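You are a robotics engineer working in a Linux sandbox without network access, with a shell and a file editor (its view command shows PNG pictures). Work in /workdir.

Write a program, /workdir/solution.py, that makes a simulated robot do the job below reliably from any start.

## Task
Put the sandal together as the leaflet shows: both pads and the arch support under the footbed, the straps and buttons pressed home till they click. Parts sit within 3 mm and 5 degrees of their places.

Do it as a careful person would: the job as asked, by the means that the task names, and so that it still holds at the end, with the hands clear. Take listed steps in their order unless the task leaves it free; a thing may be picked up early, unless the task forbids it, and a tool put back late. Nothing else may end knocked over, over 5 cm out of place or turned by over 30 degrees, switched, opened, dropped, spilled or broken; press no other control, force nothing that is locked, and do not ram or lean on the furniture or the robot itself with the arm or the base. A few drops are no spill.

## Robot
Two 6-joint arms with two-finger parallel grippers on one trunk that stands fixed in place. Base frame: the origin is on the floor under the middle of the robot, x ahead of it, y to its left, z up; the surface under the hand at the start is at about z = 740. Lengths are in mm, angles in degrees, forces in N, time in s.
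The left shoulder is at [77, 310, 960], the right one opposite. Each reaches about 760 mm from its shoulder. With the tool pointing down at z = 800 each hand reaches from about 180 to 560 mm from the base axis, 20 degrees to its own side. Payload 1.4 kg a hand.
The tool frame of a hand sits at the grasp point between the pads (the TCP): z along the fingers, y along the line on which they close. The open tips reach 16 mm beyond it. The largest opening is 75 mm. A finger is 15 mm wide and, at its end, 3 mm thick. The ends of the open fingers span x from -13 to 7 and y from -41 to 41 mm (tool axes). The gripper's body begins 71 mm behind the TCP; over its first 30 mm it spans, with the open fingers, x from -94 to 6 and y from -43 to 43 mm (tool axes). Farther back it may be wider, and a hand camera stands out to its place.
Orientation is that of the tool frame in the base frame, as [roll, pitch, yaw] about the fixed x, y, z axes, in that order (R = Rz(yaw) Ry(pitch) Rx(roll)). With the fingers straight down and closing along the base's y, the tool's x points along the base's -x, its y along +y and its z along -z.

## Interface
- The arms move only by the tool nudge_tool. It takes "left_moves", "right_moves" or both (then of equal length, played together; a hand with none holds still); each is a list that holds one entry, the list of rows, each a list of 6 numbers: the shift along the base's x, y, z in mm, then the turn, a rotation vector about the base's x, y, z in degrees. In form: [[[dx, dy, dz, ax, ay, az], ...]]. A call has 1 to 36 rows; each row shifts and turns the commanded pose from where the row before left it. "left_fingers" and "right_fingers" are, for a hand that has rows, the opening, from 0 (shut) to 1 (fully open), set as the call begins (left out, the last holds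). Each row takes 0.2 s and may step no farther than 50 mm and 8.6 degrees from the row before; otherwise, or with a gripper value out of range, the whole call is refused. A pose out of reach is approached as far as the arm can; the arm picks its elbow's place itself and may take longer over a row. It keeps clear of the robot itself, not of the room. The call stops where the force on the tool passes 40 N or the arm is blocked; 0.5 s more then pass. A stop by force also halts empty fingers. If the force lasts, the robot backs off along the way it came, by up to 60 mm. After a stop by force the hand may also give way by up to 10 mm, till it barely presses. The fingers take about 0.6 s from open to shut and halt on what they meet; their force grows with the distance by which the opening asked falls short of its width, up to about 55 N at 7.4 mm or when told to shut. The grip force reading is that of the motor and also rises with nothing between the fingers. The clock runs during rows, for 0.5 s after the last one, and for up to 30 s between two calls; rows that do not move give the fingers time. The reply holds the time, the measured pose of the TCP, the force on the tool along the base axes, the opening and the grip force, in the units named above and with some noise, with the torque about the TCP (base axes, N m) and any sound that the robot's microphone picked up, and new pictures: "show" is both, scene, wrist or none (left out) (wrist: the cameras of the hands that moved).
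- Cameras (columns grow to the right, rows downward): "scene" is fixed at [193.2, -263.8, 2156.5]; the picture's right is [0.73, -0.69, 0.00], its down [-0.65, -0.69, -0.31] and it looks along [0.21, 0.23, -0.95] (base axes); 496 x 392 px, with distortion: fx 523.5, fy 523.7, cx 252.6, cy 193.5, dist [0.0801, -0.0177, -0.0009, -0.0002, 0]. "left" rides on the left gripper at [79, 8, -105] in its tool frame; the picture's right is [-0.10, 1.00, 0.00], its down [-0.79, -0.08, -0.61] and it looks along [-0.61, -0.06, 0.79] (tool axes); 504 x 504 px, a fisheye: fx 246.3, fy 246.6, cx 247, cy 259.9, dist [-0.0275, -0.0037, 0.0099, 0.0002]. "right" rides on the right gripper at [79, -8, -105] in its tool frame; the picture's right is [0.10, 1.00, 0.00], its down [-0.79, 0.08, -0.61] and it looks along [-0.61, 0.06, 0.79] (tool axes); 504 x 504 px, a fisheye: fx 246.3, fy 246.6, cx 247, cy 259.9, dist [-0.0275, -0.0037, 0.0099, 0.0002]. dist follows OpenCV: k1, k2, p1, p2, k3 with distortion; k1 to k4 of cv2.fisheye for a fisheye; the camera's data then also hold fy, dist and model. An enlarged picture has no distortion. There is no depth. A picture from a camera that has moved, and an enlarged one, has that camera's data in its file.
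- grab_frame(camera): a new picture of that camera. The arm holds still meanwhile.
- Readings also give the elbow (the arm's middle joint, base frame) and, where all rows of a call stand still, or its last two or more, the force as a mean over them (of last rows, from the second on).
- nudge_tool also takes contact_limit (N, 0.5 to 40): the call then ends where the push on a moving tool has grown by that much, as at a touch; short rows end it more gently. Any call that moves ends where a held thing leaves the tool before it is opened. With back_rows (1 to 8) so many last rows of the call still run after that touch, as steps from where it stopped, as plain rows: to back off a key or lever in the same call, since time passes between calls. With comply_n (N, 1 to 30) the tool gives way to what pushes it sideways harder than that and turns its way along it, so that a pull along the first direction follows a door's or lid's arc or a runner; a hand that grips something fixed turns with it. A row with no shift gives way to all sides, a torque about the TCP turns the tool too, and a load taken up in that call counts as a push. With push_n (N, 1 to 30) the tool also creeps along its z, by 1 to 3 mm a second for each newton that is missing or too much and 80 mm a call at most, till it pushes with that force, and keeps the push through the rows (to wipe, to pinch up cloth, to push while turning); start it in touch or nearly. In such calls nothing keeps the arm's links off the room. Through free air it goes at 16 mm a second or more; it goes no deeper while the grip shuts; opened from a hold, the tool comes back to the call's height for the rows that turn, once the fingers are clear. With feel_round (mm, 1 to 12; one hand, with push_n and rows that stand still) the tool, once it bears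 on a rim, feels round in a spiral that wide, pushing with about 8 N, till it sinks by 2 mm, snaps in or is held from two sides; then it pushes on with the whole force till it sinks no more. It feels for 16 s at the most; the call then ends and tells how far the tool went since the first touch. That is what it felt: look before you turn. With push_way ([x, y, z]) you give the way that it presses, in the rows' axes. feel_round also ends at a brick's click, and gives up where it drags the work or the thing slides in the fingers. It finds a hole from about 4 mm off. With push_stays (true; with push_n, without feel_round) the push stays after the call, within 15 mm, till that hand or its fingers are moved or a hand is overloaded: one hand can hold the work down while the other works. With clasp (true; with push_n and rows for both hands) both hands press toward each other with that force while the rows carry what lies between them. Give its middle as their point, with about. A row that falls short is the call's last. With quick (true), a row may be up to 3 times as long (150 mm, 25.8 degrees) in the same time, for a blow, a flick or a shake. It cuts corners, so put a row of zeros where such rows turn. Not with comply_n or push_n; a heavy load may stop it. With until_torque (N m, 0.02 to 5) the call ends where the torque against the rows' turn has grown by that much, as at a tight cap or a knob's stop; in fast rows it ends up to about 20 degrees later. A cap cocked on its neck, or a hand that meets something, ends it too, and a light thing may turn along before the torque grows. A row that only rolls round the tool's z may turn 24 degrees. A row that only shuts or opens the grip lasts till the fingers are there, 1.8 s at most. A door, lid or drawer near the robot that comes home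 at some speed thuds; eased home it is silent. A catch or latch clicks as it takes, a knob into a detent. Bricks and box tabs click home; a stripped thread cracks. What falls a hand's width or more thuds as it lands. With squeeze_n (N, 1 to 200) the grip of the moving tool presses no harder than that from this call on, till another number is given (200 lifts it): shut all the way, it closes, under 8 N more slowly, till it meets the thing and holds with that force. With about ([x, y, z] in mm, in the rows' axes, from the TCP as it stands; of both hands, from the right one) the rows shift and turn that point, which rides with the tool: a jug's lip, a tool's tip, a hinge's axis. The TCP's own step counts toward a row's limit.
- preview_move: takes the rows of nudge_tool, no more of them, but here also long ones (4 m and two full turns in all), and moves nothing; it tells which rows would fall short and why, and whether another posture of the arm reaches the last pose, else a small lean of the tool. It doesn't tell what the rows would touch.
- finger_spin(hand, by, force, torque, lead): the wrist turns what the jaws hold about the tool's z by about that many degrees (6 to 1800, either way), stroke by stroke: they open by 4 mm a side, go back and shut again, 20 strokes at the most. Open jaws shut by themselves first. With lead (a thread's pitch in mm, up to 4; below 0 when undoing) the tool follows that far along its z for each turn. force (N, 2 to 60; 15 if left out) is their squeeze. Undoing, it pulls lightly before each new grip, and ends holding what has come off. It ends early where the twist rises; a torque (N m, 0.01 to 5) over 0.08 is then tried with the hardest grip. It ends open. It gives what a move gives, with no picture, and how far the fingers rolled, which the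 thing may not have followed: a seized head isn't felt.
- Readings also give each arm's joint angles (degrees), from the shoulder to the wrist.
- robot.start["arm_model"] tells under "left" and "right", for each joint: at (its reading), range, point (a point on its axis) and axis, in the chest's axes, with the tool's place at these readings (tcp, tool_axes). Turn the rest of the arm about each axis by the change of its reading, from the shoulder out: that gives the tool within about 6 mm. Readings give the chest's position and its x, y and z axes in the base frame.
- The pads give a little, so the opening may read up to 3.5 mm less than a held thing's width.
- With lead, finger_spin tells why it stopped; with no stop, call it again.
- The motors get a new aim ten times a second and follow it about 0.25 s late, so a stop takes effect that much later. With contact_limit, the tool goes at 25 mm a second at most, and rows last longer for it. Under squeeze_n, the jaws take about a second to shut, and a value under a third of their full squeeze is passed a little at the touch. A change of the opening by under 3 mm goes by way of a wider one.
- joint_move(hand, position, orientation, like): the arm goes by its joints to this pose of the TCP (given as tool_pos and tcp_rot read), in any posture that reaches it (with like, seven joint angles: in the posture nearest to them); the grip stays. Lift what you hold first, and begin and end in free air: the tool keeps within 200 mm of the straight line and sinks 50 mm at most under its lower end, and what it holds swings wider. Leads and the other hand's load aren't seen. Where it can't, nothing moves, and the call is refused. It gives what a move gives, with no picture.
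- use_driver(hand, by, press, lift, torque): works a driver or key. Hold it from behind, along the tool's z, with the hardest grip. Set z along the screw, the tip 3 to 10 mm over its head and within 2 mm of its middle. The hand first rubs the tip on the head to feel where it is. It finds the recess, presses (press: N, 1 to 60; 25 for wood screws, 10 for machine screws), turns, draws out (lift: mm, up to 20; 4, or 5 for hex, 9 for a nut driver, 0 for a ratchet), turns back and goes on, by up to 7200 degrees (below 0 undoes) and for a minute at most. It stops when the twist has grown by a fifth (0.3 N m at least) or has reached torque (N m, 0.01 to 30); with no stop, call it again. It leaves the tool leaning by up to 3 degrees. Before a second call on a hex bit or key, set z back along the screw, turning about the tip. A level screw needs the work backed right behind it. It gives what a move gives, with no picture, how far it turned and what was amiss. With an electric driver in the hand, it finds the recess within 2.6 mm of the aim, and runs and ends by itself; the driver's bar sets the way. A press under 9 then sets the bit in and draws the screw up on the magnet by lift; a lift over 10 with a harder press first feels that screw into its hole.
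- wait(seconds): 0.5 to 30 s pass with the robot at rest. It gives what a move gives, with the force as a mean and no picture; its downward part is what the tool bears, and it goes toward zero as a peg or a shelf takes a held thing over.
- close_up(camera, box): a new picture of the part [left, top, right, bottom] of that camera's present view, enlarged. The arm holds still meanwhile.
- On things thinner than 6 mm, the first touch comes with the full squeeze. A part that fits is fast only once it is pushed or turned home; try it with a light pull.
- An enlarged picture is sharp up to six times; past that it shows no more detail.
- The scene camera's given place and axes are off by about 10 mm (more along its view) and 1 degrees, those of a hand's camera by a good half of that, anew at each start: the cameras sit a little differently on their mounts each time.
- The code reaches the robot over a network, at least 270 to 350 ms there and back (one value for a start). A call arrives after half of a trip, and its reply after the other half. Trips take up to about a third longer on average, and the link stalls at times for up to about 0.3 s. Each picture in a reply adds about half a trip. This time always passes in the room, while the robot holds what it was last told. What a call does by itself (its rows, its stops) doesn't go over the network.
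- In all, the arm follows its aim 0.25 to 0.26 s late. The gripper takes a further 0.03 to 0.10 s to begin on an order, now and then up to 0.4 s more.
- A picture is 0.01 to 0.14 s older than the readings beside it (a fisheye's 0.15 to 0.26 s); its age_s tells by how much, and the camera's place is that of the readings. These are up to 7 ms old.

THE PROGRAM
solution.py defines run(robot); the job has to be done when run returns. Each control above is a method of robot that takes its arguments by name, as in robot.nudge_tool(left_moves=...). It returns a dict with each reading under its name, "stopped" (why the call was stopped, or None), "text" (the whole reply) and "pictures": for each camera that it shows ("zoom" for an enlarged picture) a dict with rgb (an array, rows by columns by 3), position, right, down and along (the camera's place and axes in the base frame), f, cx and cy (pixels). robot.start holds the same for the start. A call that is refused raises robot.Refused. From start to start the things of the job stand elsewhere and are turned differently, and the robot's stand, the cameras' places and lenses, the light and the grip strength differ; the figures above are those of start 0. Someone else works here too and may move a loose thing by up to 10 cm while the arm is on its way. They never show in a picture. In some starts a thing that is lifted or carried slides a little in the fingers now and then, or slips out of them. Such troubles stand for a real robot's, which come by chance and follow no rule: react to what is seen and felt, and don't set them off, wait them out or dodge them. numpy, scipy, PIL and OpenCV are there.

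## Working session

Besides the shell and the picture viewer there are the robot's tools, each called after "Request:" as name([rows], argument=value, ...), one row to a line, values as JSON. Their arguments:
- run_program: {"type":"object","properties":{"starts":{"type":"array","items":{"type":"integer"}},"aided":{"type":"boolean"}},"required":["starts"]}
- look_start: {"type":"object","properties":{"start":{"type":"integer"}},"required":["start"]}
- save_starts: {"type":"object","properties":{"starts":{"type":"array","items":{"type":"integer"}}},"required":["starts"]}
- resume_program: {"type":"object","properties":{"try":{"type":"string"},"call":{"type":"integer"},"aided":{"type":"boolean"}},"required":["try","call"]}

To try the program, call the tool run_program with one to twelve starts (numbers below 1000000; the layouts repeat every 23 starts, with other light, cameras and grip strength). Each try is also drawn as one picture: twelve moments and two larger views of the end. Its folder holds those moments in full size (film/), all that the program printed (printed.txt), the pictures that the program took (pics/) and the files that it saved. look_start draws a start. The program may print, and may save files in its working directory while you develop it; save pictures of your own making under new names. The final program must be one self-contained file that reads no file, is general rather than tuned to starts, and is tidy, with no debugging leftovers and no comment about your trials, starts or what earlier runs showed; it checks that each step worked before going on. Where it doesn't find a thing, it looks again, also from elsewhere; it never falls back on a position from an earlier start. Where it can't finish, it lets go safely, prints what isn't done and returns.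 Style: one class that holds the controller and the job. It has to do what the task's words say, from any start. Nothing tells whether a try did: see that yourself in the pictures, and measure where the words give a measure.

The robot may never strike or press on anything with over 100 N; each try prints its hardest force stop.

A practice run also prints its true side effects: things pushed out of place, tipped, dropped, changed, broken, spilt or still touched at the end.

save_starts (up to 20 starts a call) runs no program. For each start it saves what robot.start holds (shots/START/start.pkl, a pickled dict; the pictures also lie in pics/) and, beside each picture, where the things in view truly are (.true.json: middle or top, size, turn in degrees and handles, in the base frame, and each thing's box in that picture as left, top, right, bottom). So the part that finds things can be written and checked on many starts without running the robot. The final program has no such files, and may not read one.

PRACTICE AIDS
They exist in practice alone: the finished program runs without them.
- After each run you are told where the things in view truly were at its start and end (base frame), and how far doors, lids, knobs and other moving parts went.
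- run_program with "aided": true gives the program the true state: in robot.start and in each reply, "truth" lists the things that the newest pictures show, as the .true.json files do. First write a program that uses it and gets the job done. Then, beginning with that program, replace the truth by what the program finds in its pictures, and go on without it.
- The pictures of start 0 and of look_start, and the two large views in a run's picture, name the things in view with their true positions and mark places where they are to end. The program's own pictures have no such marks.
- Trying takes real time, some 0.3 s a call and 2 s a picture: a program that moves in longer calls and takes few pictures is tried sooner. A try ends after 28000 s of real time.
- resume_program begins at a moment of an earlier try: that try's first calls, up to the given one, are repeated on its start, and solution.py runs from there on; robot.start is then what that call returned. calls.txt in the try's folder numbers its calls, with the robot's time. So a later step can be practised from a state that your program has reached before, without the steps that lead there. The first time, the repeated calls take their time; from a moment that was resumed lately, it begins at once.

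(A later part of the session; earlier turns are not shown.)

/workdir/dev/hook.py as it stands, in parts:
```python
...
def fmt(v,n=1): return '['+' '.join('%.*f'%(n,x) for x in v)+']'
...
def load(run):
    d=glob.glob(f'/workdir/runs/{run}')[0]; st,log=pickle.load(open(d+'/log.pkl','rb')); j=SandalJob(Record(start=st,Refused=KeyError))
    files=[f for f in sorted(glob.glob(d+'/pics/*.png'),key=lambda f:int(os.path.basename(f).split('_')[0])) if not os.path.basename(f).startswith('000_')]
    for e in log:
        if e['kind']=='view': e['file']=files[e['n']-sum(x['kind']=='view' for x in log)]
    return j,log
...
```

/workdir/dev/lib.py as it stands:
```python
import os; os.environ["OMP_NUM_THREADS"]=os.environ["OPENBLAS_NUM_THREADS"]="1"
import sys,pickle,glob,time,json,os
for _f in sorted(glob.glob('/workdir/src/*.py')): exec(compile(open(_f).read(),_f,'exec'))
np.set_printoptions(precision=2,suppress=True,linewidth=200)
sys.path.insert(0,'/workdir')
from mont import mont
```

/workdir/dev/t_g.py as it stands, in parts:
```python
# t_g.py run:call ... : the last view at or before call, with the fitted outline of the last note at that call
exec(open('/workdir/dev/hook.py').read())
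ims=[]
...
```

```bash
cd /workdir; cut -c1-130 runs/033_start318/notes.txt | sed -n 11,200p
```

```text
#40 outs survey 
#40 outs work [498 -204 740] cost=34.88 stay=50.63
#44 outs locate d[1.2 1.1 0.5 0.1 -0.6 0.0] tilt 0 share=0.93 merit=203.67
#44 outs plan  hand=1 k=480 cost=36.94 ease=2.07 skew=2.07
#47 outs pregrasp d[-0.8 -0.8 0.3 -0.2 -0.1 -0.1] tilt 0 share=0.87 merit=154.89
#51 outs closed w 68.2 off=[ 0.4 -0.3 -0.  -0.3 -0.2 -0.3] opening=75.00
#53 outs grip [0.3 0.2 -0.0 -0.0 -0.1 -0.2] share=0.83 merit=67.00
#53 outs place  place=0 goals=60 cost=34.88
#56 outs grip [0.1 0.0 -0.1 0.1 -0.3 -0.0] share=0.76 merit=40.40
#58 outs down [-0.4 0.3 0.1 0.2 -0.0 -0.0] F[-4 -2 6]
#58 outs leave  opening=75.00 nearness=[16. 26. 37.] costs=[0. 0. 0.]
#65 outs locate d[-3.7 -1.8 0.0 -0.0 -0.1 0.2] tilt 0 share=0.96 merit=232.05
#69 heel locate d[1.8 0.9 -3.7 1.4 -3.8 0.9] tilt 0 share=0.98 merit=935.00
#69 heel plan  hand=1 k=5 cost=0.00 ease=0.00 skew=0.00
#72 heel pregrasp d[0.3 2.3 -0.5 0.1 0.3 0.0] tilt 0 share=0.99 merit=136.00
#76 heel closed w 32.5 off=[-0.5 -0.2  0.1  0.2  0.  -0.1] opening=43.96
#78 heel grip [-0.6 0.2 -0.2 -0.4 0.7 0.3] share=0.94 merit=154.00
#78 heel place  place=0 goals=1 cost=0.00
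#82 heel grip [0.4 -0.1 -0.7 -0.1 -0.5 0.1] share=0.85 merit=177.00
#82 heel aim [3.8 1.5 2.0 -0.1 0.4 0.0] share=0.93 merit=291.85
#85 heel grip [0.2 0.1 0.1 0.3 -0.6 -0.1] share=0.98 merit=198.00
#85 heel aim [4.7 1.7 2.0 -0.2 0.3 0.2] share=0.94 merit=237.84
#87 heel ready [0.4 0.0 10.4 0.1 0.1 0.0] F[-6 -0 2]
#88 heel touch [-0.2 0.3 -1.8 0.4 0.3 -0.2] F[-1 -1 13]
#90 heel aim [4.6 1.6 0.4 -0.2 0.5 0.2] share=0.92 merit=192.35
#90 heel entered [-0.1 0.4 -0.2 1.4 -0.4 164.8] F[-1 -1 13]
#97 heel align  share=0.71 merit=89.94
#97 heel align  share=0.81 merit=117.62
#97 heel check  off=1.05 share=1.00
#101 arch locate d[1.7 1.4 -4.6 87.3 -5.9 -1.3] tilt 0 share=1.00 merit=278.00
#101 arch plan  hand=1 k=269 cost=0.00 ease=0.00 skew=0.00
#104 arch pregrasp d[-0.5 2.6 -1.7 -0.4 -0.2 0.1] tilt 1 share=0.99 merit=394.00
#108 arch closed w 21.0 off=[-0.  -0.5  0.1  0.1 -0.2 -0.1] opening=32.20
#110 arch grip [-2.4 0.3 -1.6 -0.1 -0.6 0.1] share=0.93 merit=123.92
#110 arch place  place=0 goals=1 cost=0.00
#114 arch grip [0.1 0.0 -0.4 0.1 0.3 -0.1] share=0.97 merit=203.00
#114 arch aim [-1.1 0.4 1.4 -0.0 0.2 0.1] share=0.86 merit=264.12
#117 arch grip [0.0 0.0 -0.0 0.2 0.0 0.0] share=0.96 merit=208.00
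#117 arch aim [-1.2 0.3 1.3 -0.1 0.4 0.0] share=0.85 merit=231.26
#118 arch ready [-0.3 -0.3 8.4 0.0 0.1 0.2] F[-7 -2 2]
#119 arch touch [-0.0 0.1 -1.6 0.3 0.3 0.0] F[-0 -1 13]
#121 arch aim [-0.6 0.3 -0.3 -0.1 0.3 0.2] share=0.87 merit=222.64
#121 arch entered [-0.6 0.1 -0.1 0.2 0.4 -0.2] F[-0 -1 13]
#128 arch align  share=0.79 merit=129.66
#128 arch align  share=0.75 merit=108.15
#128 arch check  off=0.99 share=1.00
#133 ball locate d[2.2 0.8 -2.4 -13.9 -9.0 -0.9] tilt 1 share=1.00 merit=992.00
#133 ball plan  hand=1 k=9 cost=4.60 ease=0.00 skew=0.00
#137 ball pregrasp d[-3.4 0.7 -3.9 -0.6 -0.5 -0.2] tilt 1 share=0.96 merit=130.00
#141 ball closed w 39.9 off=[ 0.2 -0.3 -1.3 -0.1 -0.1  0. ] opening=51.97
#143 ball grip [-0.3 0.3 0.2 -0.2 0.5 0.1] share=1.00 merit=187.00
#143 ball place  place=0 goals=1 cost=4.59
#147 ball grip [0.0 0.0 0.1 0.1 -0.1 0.2] share=0.97 merit=240.00
#147 ball aim [-1.2 -0.1 -0.6 -0.2 0.6 -0.0] share=0.75 merit=151.94
#150 ball grip [-0.1 -0.0 -0.1 -0.1 0.4 -0.1] share=0.95 merit=259.00
#150 ball aim [-0.3 0.4 0.1 -0.0 0.6 0.0] share=0.69 merit=104.93
#154 ball ready [-0.1 0.1 9.4 0.1 -0.1 0.1] F[-2 -2 3]
#155 ball touch [0.1 -3.0 0.7 -1.1 -0.3 -0.0] F[-2 0 11]
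#157 ball aim [-0.1 -2.8 -1.6 -0.2 0.6 -0.5] share=0.71 merit=116.82
#157 ball entered [-0.1 0.1 2.5 0.5 1.4 135.5] F[-2 0 11]
#164 ball align  share=0.71 merit=77.04
#164 ball align  share=0.76 merit=98.81
#164 ball check  off=0.73 share=1.00
#169 foot locate d[1.8 -1.8 -1.8 0.6 -0.4 0.2] tilt 0 share=0.93 merit=238.00
#169 foot plan  hand=1 k=235 cost=2.68 ease=0.00 skew=0.00
#173 foot pregrasp d[-1.3 3.4 -3.1 -0.3 -0.0 -0.0] tilt 0 share=0.94 merit=321.13
#177 foot closed w 54.0 off=[-1.1 -0.3 -0.1 -0.1  0.2 -0.1] opening=65.54
#179 foot grip [-0.1 0.2 -0.8 -0.0 0.2 0.1] share=0.84 merit=120.76
#179 foot place  place=0 goals=1 cost=2.29
#183 foot grip [0.3 0.0 0.1 0.1 -0.0 0.0] share=0.95 merit=126.00
#183 foot aim [-2.4 -2.0 1.2 -0.1 0.2 -0.4] share=0.77 merit=31.83
#187 foot ready [-0.6 0.9 11.0 -0.1 0.0 -0.2] F[-8 -0 0]
#188 foot touch [-0.8 0.8 3.2 0.3 0.3 -0.3] F[1 -2 11]
#189 foot aim [-1.4 -2.7 -0.8 0.3 0.4 -0.4] share=0.75 merit=39.74
#189 foot entered [-1.7 1.5 5.2 -0.1 0.1 -0.2] F[1 -2 11]
#192 foot grip [-0.0 -0.1 -0.0 -0.1 -0.1 0.1] share=0.99 merit=152.00
#192 foot aim [-1.8 -2.2 -0.1 -0.1 0.6 -0.2] share=0.75 merit=32.89
#192 foot entered [-0.6 -0.4 10.3 -0.1 -0.4 -0.4] F[-0 -1 3]
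#194 foot ready [-0.4 0.5 11.8 -0.1 -0.1 -0.0] F[-1 -1 2]
#195 foot touch [-1.4 1.3 2.5 0.2 0.2 -0.1] F[-5 -2 11]
#196 foot aim [-1.7 -2.0 0.3 0.3 0.7 -0.4] share=0.75 merit=46.18
#196 foot entered [-1.5 1.1 2.1 -0.3 0.1 0.2] F[-5 -2 11]
#203 foot align  share=0.80 merit=94.34
#203 foot align  share=0.76 merit=113.76
#203 foot check  off=5.56 share=1.00
#208 foot align  share=0.72 merit=76.04
#208 foot align  share=0.75 merit=90.53
#208 foot check  off=5.54 share=0.99
#242 outs find  score=0.04 at=[ 461. -161.  741.]
#242 foot find  score=0.56 at=[ 492. -204.  754.]
#242 midd find  score=0.58 at=[ 402. -449.  744.]
#242 inst find  score=0.67 at=[ 263. -406.  740.]
#242 toe  find  score=0.72 at=[ 379. -225.  741.]
#242 bmid find  score=0.41 at=[ 271. -536.  741.]
#242 bins find  score=0.29 at=[ 314. -682.  747.]
#242 outs survey 
#242 outs work [461 -161 741] cost=19.61 stay=19.61
#246 outs locate d[-1.3 -0.7 0.1 -3.2 -39.6 0.8] tilt 43 share=0.11 merit=-192.60
#281 outs find  score=0.04 at=[498. -87. 746.]
#281 foot find  score=0.57 at=[ 492. -203.  754.]
#281 midd find  score=0.58 at=[ 403. -449.  744.]
#281 inst find  score=0.69 at=[ 263. -407.  740.]
#281 toe  find  score=0.70 at=[ 379. -225.  741.]
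#281 bmid find  score=0.46 at=[ 271. -537.  740.]
#281 bins find  score=0.30 at=[ 313. -683.  747.]
#281 outs survey 
#281 outs work [330 -180 740] cost=33.81 stay=36.58
#285 outs locate d[0.1 1.9 -3.7 -7.0 -11.3 0.8] tilt 16 share=0.11 merit=-185.04
#320 outs find  score=0.04 at=[ 500. -212.  747.]
#320 foot find  score=0.55 at=[ 492. -203.  754.]
#320 midd find  score=0.57 at=[ 403. -449.  744.]
#320 inst find  score=0.67 at=[ 263. -407.  740.]
#320 toe  find  score=0.70 at=[ 379. -225.  741.]
#320 bmid find  score=0.44 at=[ 271. -536.  740.]
#320 bins find  score=0.31 at=[ 314. -683.  746.]
#320 outs survey 
#320 outs work [500 -212 747] cost=17.95 stay=17.95
#324 outs locate d[0.2 -1.9 -0.8 -1.0 5.8 -2.6] tilt 0 share=0.13 merit=-184.06
#359 outs find  score=0.04 at=[ 510. -250.  741.]
#359 foot find  score=0.54 at=[ 492. -204.  755.]
#359 midd find  score=0.58 at=[ 402. -449.  744.]
#359 inst find  score=0.69 at=[ 263. -407.  740.]
#359 toe  find  score=0.70 at=[ 379. -225.  742.]
#359 bmid find  score=0.46 at=[ 271. -537.  739.]
#359 bins find  score=0.29 at=[ 314. -684.  746.]
#359 outs survey 
#359 outs work [510 -250 741] cost=25.61 stay=25.61
#363 outs locate d[1.7 1.7 -6.0 -0.7 -0.3 0.5] tilt 0 share=0.12 merit=-194.50
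#398 outs find  score=0.03 at=[ 457. -231.  740.]
#398 foot find  score=0.55 at=[ 492. -203.  755.]
#398 midd find  score=0.58 at=[ 402. -449.  744.]
#398 inst find  score=0.67 at=[ 263. -407.  740.]
#398 toe  find  score=0.70 at=[ 379. -225.  741.]
#398 bmid find  score=0.46 at=[ 271. -536.  740.]
#398 bins find  score=0.31 at=[ 314. -684.  746.]
#398 outs survey 
#398 outs work [457 -231 740] cost=19.84 stay=19.84
#402 outs locate d[0.1 -2.2 -1.2 -9.8 51.2 -1.6] tilt 58 share=0.12 merit=-181.49
#437 outs find  score=0.03 at=[ 466. -108.  749.]
#437 foot find  score=0.57 at=[ 492. -203.  754.]
#437 midd find  score=0.58 at=[ 403. -448.  744.]
#437 inst find  score=0.69 at=[ 263. -406.  740.]
#437 toe  find  score=0.70 at=[ 379. -225.  741.]
#437 bmid find  score=0.47 at=[ 271. -536.  740.]
#437 bins find  score=0.28 at=[ 314. -682.  747.]
#437 outs survey 
#437 outs work [466 -108 749] cost=18.83 stay=18.83
#441 outs locate d[6.7 -5.5 -0.1 -4.7 8.2 -1.3] tilt 0 share=0.13 merit=-173.13
#476 outs find  score=0.03 at=[ 399. -137.  740.]
#476 foot find  score=0.56 at=[ 492. -204.  754.]
#476 midd find  score=0.60 at=[ 402. -450.  743.]
#476 inst find  score=0.68 at=[ 262. -407.  739.]
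#476 toe  find  score=0.71 at=[ 379. -225.  741.]
#476 bmid find  score=0.45 at=[ 270. -538.  738.]
#476 bins find  score=0.34 at=[ 314. -684.  746.]
#476 outs survey 
#476 outs work [399 -137 740] cost=25.58 stay=25.58
#480 outs locate d[5.0 2.6 -5.9 -1.7 2.0 -10.1] tilt 0 share=0.07 merit=-214.02
```

View /workdir/runs/033_start318/film.png

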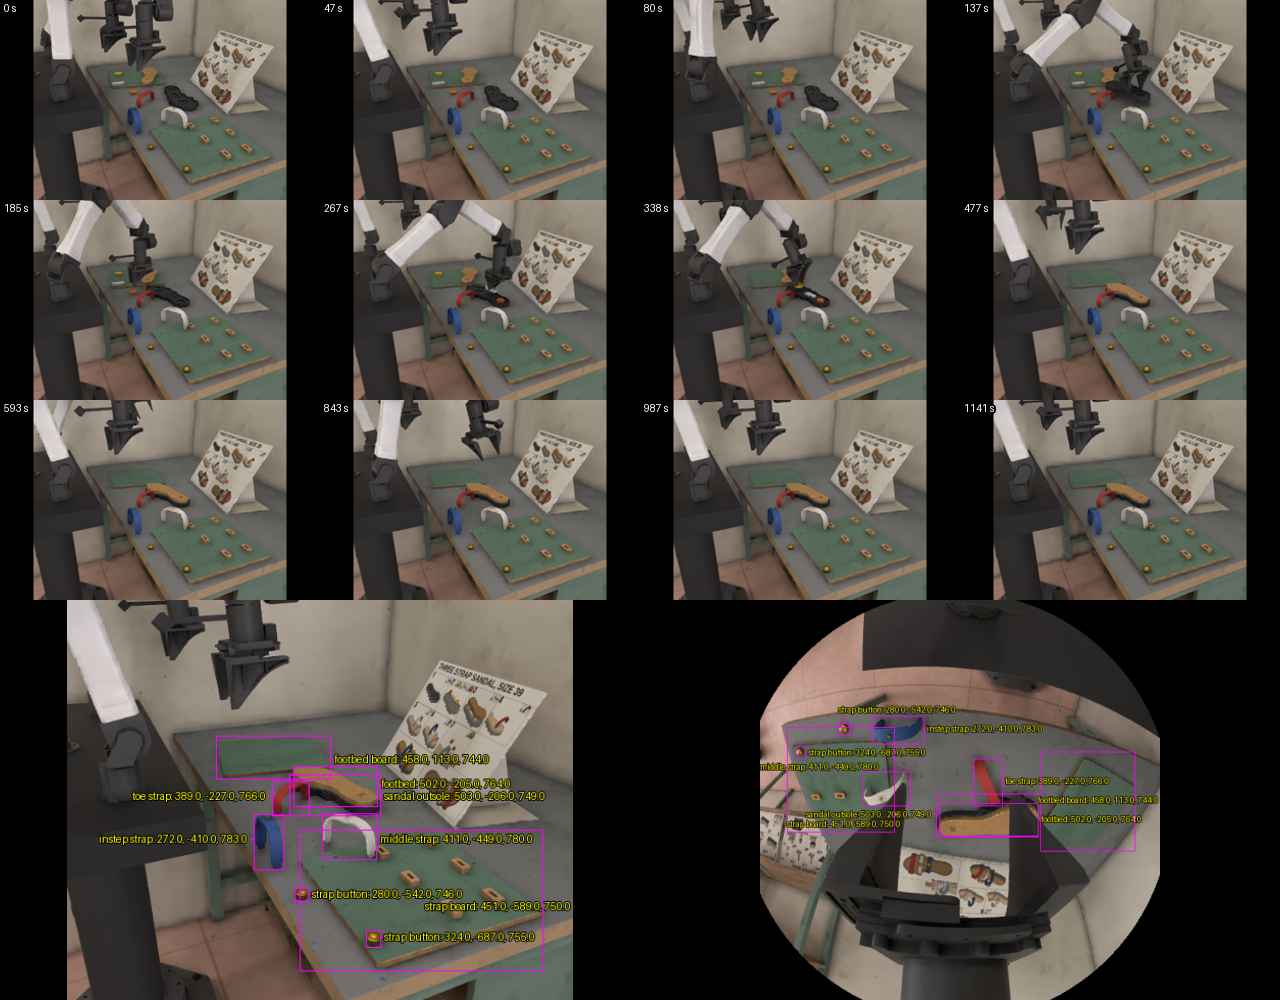

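```bash
cd /workdir; cat > dev/t_tr.py <<'EOF'
# t_tr.py run lo hi names : the truth in the replies
exec(open('/workdir/dev/hook.py').read())
st,log=pickle.load(open(glob.glob(f'/workdir/runs/{sys.argv[1]}')[0]+'/log.pkl','rb')); lo,hi=int(sys.argv[2]),int(sys.argv[3]); last=None
for e in log:
    if e['kind']=='call' and lo<=e['call']<=hi:
        o=' '.join('%s %s y%.0f t%s;'%(t['name'].replace('sandal ','')[:5],fmt(t['centre'],1),t['yaw'],t.get('tilt')) for t in e['reply'].get('truth',[]) if any(n in t['name'] for n in sys.argv[4].split(',')) and 'board' not in t['name'])
        if o!=last and o: print(e['call'],e['by'][-2],o)
        last=o
EOF
python dev/t_tr.py 033_start318 150 208 outsole,ball,footbed; cat dev/t_g.py | head -30
```

```text
150 aim outso [503.0 -206.0 749.0] y105 t0; ball  [486.0 -149.0 764.0] y166 t0; footb [527.0 74.0 758.0] y62 t0;
151 drive outso [503.0 -206.0 749.0] y105 t0; ball  [487.0 -149.0 763.0] y166 t1; footb [527.0 74.0 758.0] y62 t0;
152 drive outso [503.0 -206.0 749.0] y105 t0; ball  [488.0 -149.0 764.0] y166 t1; footb [527.0 74.0 758.0] y62 t0;
154 drive outso [503.0 -206.0 749.0] y105 t0; ball  [487.0 -150.0 764.0] y166 t1; footb [527.0 74.0 758.0] y62 t0;
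155 press outso [503.0 -206.0 749.0] y105 t0; ball  [487.0 -150.0 756.0] y166 t2; footb [527.0 74.0 758.0] y62 t0;
158 set_fingers outso [503.0 -206.0 749.0] y105 t0; ball  [487.0 -151.0 754.0] y166 t3; footb [527.0 74.0 758.0] y62 t0;
160 drive outso [503.0 -206.0 749.0] y105 t0; ball  [487.0 -151.0 753.0] y167 t0; footb [527.0 74.0 758.0] y62 t0;
177 set_fingers outso [503.0 -206.0 749.0] y105 t0; ball  [487.0 -151.0 753.0] y167 t0; footb [528.0 75.0 759.0] y62 t0;
178 drive outso [503.0 -206.0 749.0] y105 t0; ball  [487.0 -151.0 753.0] y167 t0; footb [527.0 74.0 792.0] y62 t0;
179 look_at outso [503.0 -206.0 749.0] y105 t0; ball  [487.0 -151.0 753.0] y167 t0; footb [527.0 73.0 792.0] y62 t0;
180 drive outso [503.0 -206.0 749.0] y105 t0; ball  [487.0 -151.0 753.0] y167 t0; footb [507.0 -205.0 795.0] y106 t0;
181 drive outso [503.0 -206.0 749.0] y105 t0; ball  [487.0 -151.0 753.0] y167 t0; footb [505.0 -205.0 786.0] y106 t0;
182 drive outso [503.0 -206.0 749.0] y105 t0; ball  [487.0 -151.0 753.0] y167 t0; footb [506.0 -204.0 774.0] y106 t0;
183 aim outso [503.0 -206.0 749.0] y105 t0; ball  [487.0 -151.0 753.0] y167 t0; footb [508.0 -203.0 773.0] y106 t0;
184 drive outso [503.0 -206.0 749.0] y105 t0; ball  [487.0 -151.0 753.0] y167 t0; footb [504.0 -205.0 773.0] y105 t1;
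185 drive outso [503.0 -206.0 749.0] y105 t0; ball  [487.0 -151.0 753.0] y167 t0; footb [504.0 -206.0 775.0] y105 t1;
186 drive outso [503.0 -206.0 749.0] y105 t0; ball  [487.0 -151.0 753.0] y167 t0; footb [504.0 -205.0 773.0] y105 t1;
187 drive outso [503.0 -206.0 749.0] y105 t0; ball  [487.0 -151.0 753.0] y167 t0; footb [502.0 -205.0 772.0] y105 t1;
188 press outso [503.0 -206.0 749.0] y105 t0; ball  [487.0 -151.0 753.0] y167 t0; footb [502.0 -205.0 766.0] y105 t1;
190 drive outso [503.0 -206.0 749.0] y105 t0; ball  [487.0 -151.0 753.0] y167 t0; footb [502.0 -203.0 777.0] y105 t1;
191 drive outso [503.0 -206.0 749.0] y105 t0; ball  [487.0 -151.0 753.0] y167 t0; footb [503.0 -206.0 770.0] y105 t1;
193 drive outso [503.0 -206.0 749.0] y105 t0; ball  [487.0 -151.0 753.0] y167 t0; footb [505.0 -206.0 772.0] y106 t1;
194 drive outso [503.0 -206.0 749.0] y105 t0; ball  [487.0 -151.0 753.0] y167 t0; footb [503.0 -205.0 772.0] y106 t1;
195 press outso [503.0 -206.0 749.0] y105 t0; ball  [487.0 -151.0 753.0] y166 t0; footb [502.0 -205.0 764.0] y105 t2;
196 aim outso [503.0 -206.0 749.0] y105 t0; ball  [487.0 -151.0 753.0] y166 t0; footb [502.0 -205.0 764.0] y105 t1;
# t_g.py run:call ... : the last view at or before call, with the fitted outline of the last note at that call
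exec(open('/workdir/dev/hook.py').read())
ims=[]
for spec in sys.argv[1:]:
    run,calls=spec.split(':'); j,log=load(run)
    for c in calls.split(','):
        back=c.count('-'); c=int(c.strip('-'))
        n=[x for x in log if x['kind'] in('grip','locate','pregrasp','aim','check') and x['call']<=c][-1]
        e=[x for x in log if x['kind']=='view' and x['call']<=c][-1-back]; v=getview(j,e,n['state']); a=bgr(v,1.6); part=next(p for p in j.parts if p.name==n['part']); f=n['found']
        if n['kind']=='grip': outline(a,v,j.whole(part).shape,j.tool(v.arm)@f['pose']@inv(v.arm.grip),r=22)
        elif n['kind']=='aim': outline(a,v,j.whole(j.outsole).shape,f['pose'],n=300,r=20); outline(a,v,part.shape,j.held_pose(v.arm),(0,255,255),n=60,r=18)
        elif n['kind']!='check': outline(a,v,j.whole(part).shape,f['pose'],r=22)
        cv2.putText(a,'%s #%d %s %.2f'%(run[-3:],e['call'],n['kind'],f['share']),(5,25),0,.8,(0,255,0),2); ims.append(a)
mont(ims,'/workdir/pics/a.png',min(len(ims),3 if len(ims)<7 else 4),400)
```

```bash
cd /workdir; python dev/t_g.py 033_start318:189,033_start318:196,033_start318:201,033_start318:203,033_start318:206,033_start318:208 | tail -3; cat src/50_vision.py | sed -n 1,138p
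```

```text
# ---------------------------------------------------------------- fitting shapes to pictures

EDGE_BIAS = 0.1


def edge_rows(shape, T, view, reach, count):
    """The distances (pixels) from a shape's outline to the picture's edges, and how a step of T changes them."""
    seen = inv(view.pose) @ T
    outline = contour(shape, seen, view, count, reach)
    if len(outline.u) < 4:
        return np.zeros((0, 6)), np.zeros(0), np.zeros(0), np.zeros(0)
    points = apply(seen, outline.P)
    pixels = np.clip(reach * view.cam["f"] / np.median(np.linalg.norm(points, axis=1)), 2, 40)
    offset, clear = find_edges(view, outline, round(pixels))
    slope = np.stack([((project(view.cam, points + 0.01 * a) - outline.u) * outline.n).sum(1) / 0.01
                      for a in np.eye(3)], 1) @ view.pose[:3, :3].T
    lever = outline.P @ T[:3, :3].T
    return np.c_[slope, np.radians(np.cross(lever, slope))], offset, clear, np.full(len(clear), pixels)


def robust_step(J, offset, clear, pixels, stiffness, prior):
    """The step that best meets edge rows and a prior step; its information, and which rows it meets."""
    step = np.zeros(len(prior))
    for _ in range(4):
        weight = clear / (1 + ((offset - J @ step) / np.maximum(0.5, pixels / 4)) ** 2) / np.maximum(1.5, pixels / 3) ** 2
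        information = J.T @ (J * weight[:, None])
        step = np.linalg.solve(information + np.diag(stiffness), J.T @ (weight * offset) + stiffness * prior)
    return step, information, (np.abs(offset - J @ step) < np.maximum(0.8, pixels / 4)) * np.minimum(1, 2 * clear)


def fit(shape, T, views, reaches, spread, count=240, slack=0.01, drift=0.0):
    """Moves a shape from T onto the edges of the views.

    Edges are sought within each of the reaches (mm) in turn. spread tells how far T may be off,
    and slack how far each view; all edges may also show a little too far out or in. Gives the
    pose, what the edges tell about it (an information matrix), and the share and the number of
    outline points that lie on an edge.
    """
    start, drift = T, np.zeros((len(views), 3)) + drift
    stiffness = 1 / np.square(np.r_[np.repeat(spread, 6 // len(spread)), np.full(drift.size, slack), EDGE_BIAS])
    for reach in reaches:
        rows = [edge_rows(shape, shift(d) @ T, view, reach, count) for view, d in zip(views, drift)]
        J, offset, clear, pixels = map(np.concatenate, zip(*rows))
        J = np.c_[J, block_diag(*(row[0][:, :3] for row in rows)), pixels / reach]
        step, information, hits = robust_step(J, offset, clear, pixels, stiffness, np.r_[gap(start, T), -drift.ravel(), 0])
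        T, drift = moved(T, step[:6]), drift + step[6:-1].reshape(-1, 3)
    return Record(pose=T, information=information[:6, :6], share=hits.sum() / max(len(hits), 20), hits=hits.sum(),
                  merit=2 * hits.sum() - len(hits), drift=drift)


def best_of(fits, enough=0.93):
    """The best of some fits, or the first that is good enough."""
    best = None
    for found in fits:
        best = found if best is None or found.share > best.share else best
        if best.share > enough:
            break
    return best


def jogged(T, distance):
    """A pose, and the six poses at a distance from it."""
    return shift(np.vstack([np.zeros(3), np.eye(3), -np.eye(3)]) * distance) @ T


# ---------------------------------------------------------------- finding things by their colour

# Each colour's range of log brightness, log red over green and log green over blue, against the table's grey.
COLOURS = {
    "green": ((-0.9, 0.3), (-0.8, -0.17), (0.08, 0.6)), "black": ((-2.5, -0.65), (-0.1, 0.12), (-0.2, 0.1)),
    "white": ((0.35, 1.5), (-0.06, 0.1), (-0.06, 0.12)), "tan": ((-0.4, 0.5), (0.18, 0.36), (0.3, 0.52)),
    "orange": ((-0.8, 0.5), (0.5, 0.9), (0.5, 1.3)), "yellow": ((-0.9, 0.7), (0.08, 0.3), (0.7, 2)),
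    "brass": ((-1.2, 0.5), (0.1, 0.45), (0.6, 2)), "red": ((-1.2, 0.3), (0.65, 1.6), (-0.1, 0.3)),
    "blue": ((-1.2, 0.4), (-1, -0.1), (-1, -0.25))}


def likeness(view, colour):
    """How much each pixel looks like a colour (0 to 1)."""
    if colour not in view.likeness:
        logs = np.log((view.rgb + np.float32(3)) / np.float32(view.grey + 3))
        features = logs @ np.float32([BRIGHT, (1, -1, 0), (0, 1, -1)]).T
        low, high = np.float32(COLOURS[colour]).T
        slack = np.float32([0.3, 0.1, 0.12]) + 0.15 * np.abs(np.clip(0, low, high)) * np.float32([0, 1, 1])
        outside = (features - np.clip(features, low, high)) / slack
        view.likeness = {colour: np.clip(1 - np.sqrt(outside ** 2 @ np.ones(3, np.float32)), 0, 1)}
    return view.likeness[colour]


def plan_view(views, colour, corner, cell, size):
    """The likeness to a colour of a level grid of places from a corner on, as a mean over the views that see them."""
    coarse = np.array(size) // 4 + 1
    x, y = np.meshgrid(*((np.arange(n) * 4 + 1.5) * cell for n in coarse), indexing="ij")
    places = np.c_[x.ravel(), y.ravel(), np.zeros(x.size)] + corner
    total, weight = np.float32(0), np.float32(0.4)
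    for view in views:
        pixels = np.float32(project(view.cam, apply(inv(view.pose), places))).reshape(*coarse, 2)
        pixels = cv2.resize(pixels, None, fx=4, fy=4)[:size[0], :size[1]]
        free = cv2.remap(view.unexplained, pixels, None, cv2.INTER_NEAREST)
        total, weight = total + free * sample(likeness(view, colour), pixels), weight + free
    return total / weight


def explain(views, part):
    """Takes the pixels that show a part out of all further searches."""
    for view in views:
        col, row = np.clip(project(view.cam, apply(inv(view.pose) @ part.pose, part.skin)), 0, 503).astype(int).T
        cover = np.zeros_like(view.mask)
        cover[row, col] = 1
        view.unexplained[(cv2.dilate(cover, np.ones((7, 7))) > 0) & (likeness(view, part.colour) > 0.1)] = 0


def centring(part, T, view):
    """The shift across the line of sight that brings a small part onto the nearest patch of its colour and size."""
    middle = apply(inv(view.pose) @ T, part.middle)
    pixel, radius = project(view.cam, middle)[0], part.radius * view.cam["f"] / norm(middle)
    patches = cv2.GaussianBlur(likeness(view, part.colour) * (view.mask == 0), (0, 0), radius / 2, borderType=cv2.BORDER_CONSTANT)
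    spots = np.indices(patches.shape)[::-1].reshape(2, -1).T
    patches = patches.ravel() * (patches == cv2.dilate(patches, np.ones((5, 5)))).ravel()
    pixel = spots[(patches / (6 + np.linalg.norm(spots - pixel, axis=1) / radius)).argmax()] if patches.max() > 0.1 else pixel
    return view.pose[:3, :3] @ (rays(view.cam, pixel)[0] * norm(middle) - middle)


def levelled(part, T):
    """The pose next to T in which a part would lie on a level surface."""
    ups = (part.rests[:, None] @ part.folds)[..., 2, :3].reshape(-1, 3)
    middle = apply(T, part.middle)
    return shift(middle) @ swing(T[:3, :3] @ ups[(ups @ T[2, :3]).argmax()], Z) @ shift(-middle) @ T


def flipped(part, T):
    return T @ shift(part.middle) @ about(X, 180) @ shift(-part.middle)


def righted(part, T):
    """A pose that looks the same, with the top of a reversible part up."""
    return flipped(part, T) if part.reversible and T[2, 2] < -0.1 else T

Traceback (most recent call last):
  File "/workdir/dev/t_g.py", line 5, in <module>
    run,calls=spec.split(':'); j,log=load(run)
    ^^^^^^^^^
ValueError: too many values to unpack (expected 2)
```

```bash
cd /workdir; python dev/t_tr.py 033_start318 196 210 outsole,footbed; python dev/t_g.py 033_start318:183,192,196,203-,203,208 | tail -3; sed -n 189,251p src/50_vision.py; for r in runs/029_* runs/031_* runs/033_*; do echo -n "$(basename $r): "; grep -E '^#[0-9]+ foot (touch|entered|check|ready)' $r/notes.txt | sed 's/ F\[.*//; s/^#[0-9]* foot //' | awk '{if($1=="check")printf "chk%s ",$2; else if($1=="touch") printf "T(%s %s %s) ",$2,$3,$4; else if($1=="entered") printf "E(%s %s %s) ",$2,$3,$4}' | tr -d '['; echo; done
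```

```text
196 aim outso [503.0 -206.0 749.0] y105 t0; footb [502.0 -205.0 764.0] y105 t1;

def nearest(views, point, count):
    """The views that show a point from nearest by."""
    def distance(view):
        seen = apply(inv(view.pose), point)
        col, row = np.clip(project(view.cam, seen)[0], 0, 503).astype(int)
        return norm(seen) + (0 if view.unexplained[row, col] else 1000)
    return sorted(views, key=distance)[:count]


def postures(part, count):
    """The ways in which a part may lie at the origin, in count steps round the vertical."""
    yaws = about(Z, np.arange(count) * 360 / count)
    return np.array([yaw @ rest for rest in part.rests
                     for yaw in (yaws if abs(rest[2, 2]) < 0.5 else yaws[:max(1, count // len(part.folds))])])


def slanted(part, poses):
    """Poses from which a part falls into one of these resting poses when it is let go, and the number of that one for each."""
    tilts = [(k, tilt) for k, T in enumerate(poses) for tilt in part.slants.get(round(T[2, 2]), ())]
    ends, tilts = np.array([k for k, _ in tilts], int), np.reshape([tilt for _, tilt in tilts], (-1, 3))
    tilted = poses[ends] @ shift(part.middle) @ turn(tilts) @ shift(-part.middle)
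    return raised(tilted, apply(poses[ends], part.shape.V)[..., 2].min(-1) - apply(tilted, part.shape.V)[..., 2].min(-1)), ends


def guesses(views, colour, marks, poses, low, high, count, apart=200, surround=40, heights=None):
    """Where between the corners low and high, in one of the poses, marks best stand out in a colour.

    Gives count guesses that lie at least so far apart, and not too many close together. Places under a map of heights do not count.
    """
    radius = np.linalg.norm(marks - marks.mean(0), axis=1).max()
    cell = np.clip(radius / 10, 4, 10)
    points = np.round(apply(poses, marks) / cell).astype(int)
    reach = np.abs(points[..., :2]).max() + 3
    size = np.ceil((np.array(high) - low) / cell).astype(int) + 1
    corner = np.array(low) - reach * cell
    floor = 0 if heights is None else heights[cells(np.moveaxis(np.indices(size + 2 * reach), 0, -1) * cell + corner)]
    field = {}
    for k in np.unique(points[..., 2]):
        layer = plan_view(views, colour, [*corner, TABLE + k * cell], cell, size + 2 * reach)
        layer -= cv2.GaussianBlur(layer, (0, 0), min(8 + 0.6 * radius, surround) / cell)
        field[k] = np.where(TABLE + k * cell + 12 > floor, layer, -0.1)
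    top, best = np.full(size, -1.0), np.zeros(size, int)
    for n, cloud in enumerate(points + [reach, reach, 0]):
        score = sum(field[k][i:i + size[0], j:j + size[1]] for i, j, k in cloud) / len(marks)
        best[score > top] = n
        top = np.maximum(top, score)
    out, appeal, places = [], top, np.moveaxis(np.indices(size), 0, -1) * cell + low
    for _ in range(count):
        at = np.unravel_index(appeal.argmax(), size)
        out.append((top[at], shift([*places[at], TABLE]) @ poses[best[at]]))
        distance = np.linalg.norm(places - places[at], axis=-1)
        appeal = np.where(distance < apart, -1, np.where(distance < 3 * apart, 0.85, 1) * appeal)
    return out




def elbow_room(room, frames):
    """A cost for how near the wrist of an arm with these frames, and the end of its forearm, come to things."""
    points = (arm_balls(frames)[:, 9:11, None] + ball(30)[::2]).reshape(len(frames), 26, 3)
    lack = 1 - clearance(room, points).min(-1) / MARGINS[-1]
    return np.where(lack < 0.4, 40 * lack ** 2, np.inf)
029_start253: T(-0.4 0.3 0.4) E(-0.3 0.1 1.6) chkoff=1.67 
029_start254: T(-0.2 -1.6 -1.2) E(0.1 0.6 1.0) chkoff=1.92 
029_start255: T(0.6 0.3 -0.9) E(0.2 -0.5 0.1) chkoff=1.20 
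029_start257: T(-1.1 0.2 -0.9) E(-0.9 0.1 0.6) chkoff=1.27 
029_start259: T(-0.2 0.2 -1.5) E(-0.4 -0.3 0.2) chkoff=0.67 
029_start263: T(-0.6 -0.7 1.5) E(-0.9 0.2 1.6) chkoff=1.20 chkoff=1.13 
029_start271: T(0.2 0.9 -1.5) E(0.4 0.6 0.3) chkoff=1.29 
029_start273: T(0.4 0.1 -1.8) E(0.3 -0.2 0.4) chkoff=1.28 
031_start303: T(-0.3 0.8 -1.8) E(-0.3 0.5 -0.1) chkoff=0.97 
031_start306: T(-0.5 0.6 0.2) E(-0.0 0.6 1.0) chkoff=1.40 
031_start308: T(-0.9 0.4 0.2) E(-1.2 0.6 0.8) chkoff=1.57 
031_start309: T(0.5 -0.6 2.3) E(-0.4 -0.5 1.1) chkoff=1.19 
031_start310: T(1.7 -0.2 0.8) E(1.0 -0.7 1.8) chkoff=3.35 chkoff=1.03 
031_start311: T(-0.5 0.3 1.5) E(0.4 -0.7 2.7) chkoff=1.38 
031_start312: T(-0.8 1.1 -2.8) E(-0.6 0.5 -0.1) chkoff=1.10 
031_start313: T(-0.4 1.0 0.0) E(-0.2 0.1 1.4) chkoff=1.85 
033_start314: T(1.0 -1.7 -0.3) E(0.8 -0.5 1.7) chkoff=1.70 
033_start315: T(-0.5 0.3 -1.3) E(-0.4 -0.4 -0.6) chkoff=0.56 
033_start316: T(-0.3 0.5 -0.1) E(-0.0 0.3 1.9) chkoff=1.29 
033_start317: T(-1.7 -2.3 -0.3) E(-9.2 -3.3 5.8) E(-6.5 -0.5 13.2) T(-0.5 -0.3 -3.4) E(-0.5 0.1 -0.9) chkoff=2.11 chkoff=1.61 
033_start318: T(-0.8 0.8 3.2) E(-1.7 1.5 5.2) E(-0.6 -0.4 10.3) T(-1.4 1.3 2.5) E(-1.5 1.1 2.1) chkoff=5.56 chkoff=5.54 
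033_start319: T(0.2 0.0 -1.0) E(-0.5 -0.1 -0.2) chkoff=2.04 
033_start320: T(2.0 -0.3 2.3) E(1.0 -1.1 4.1) chkoff=1.58 
033_start321: T(-0.0 0.7 -2.7) E(0.3 -0.3 -0.3) chkoff=0.62 
```

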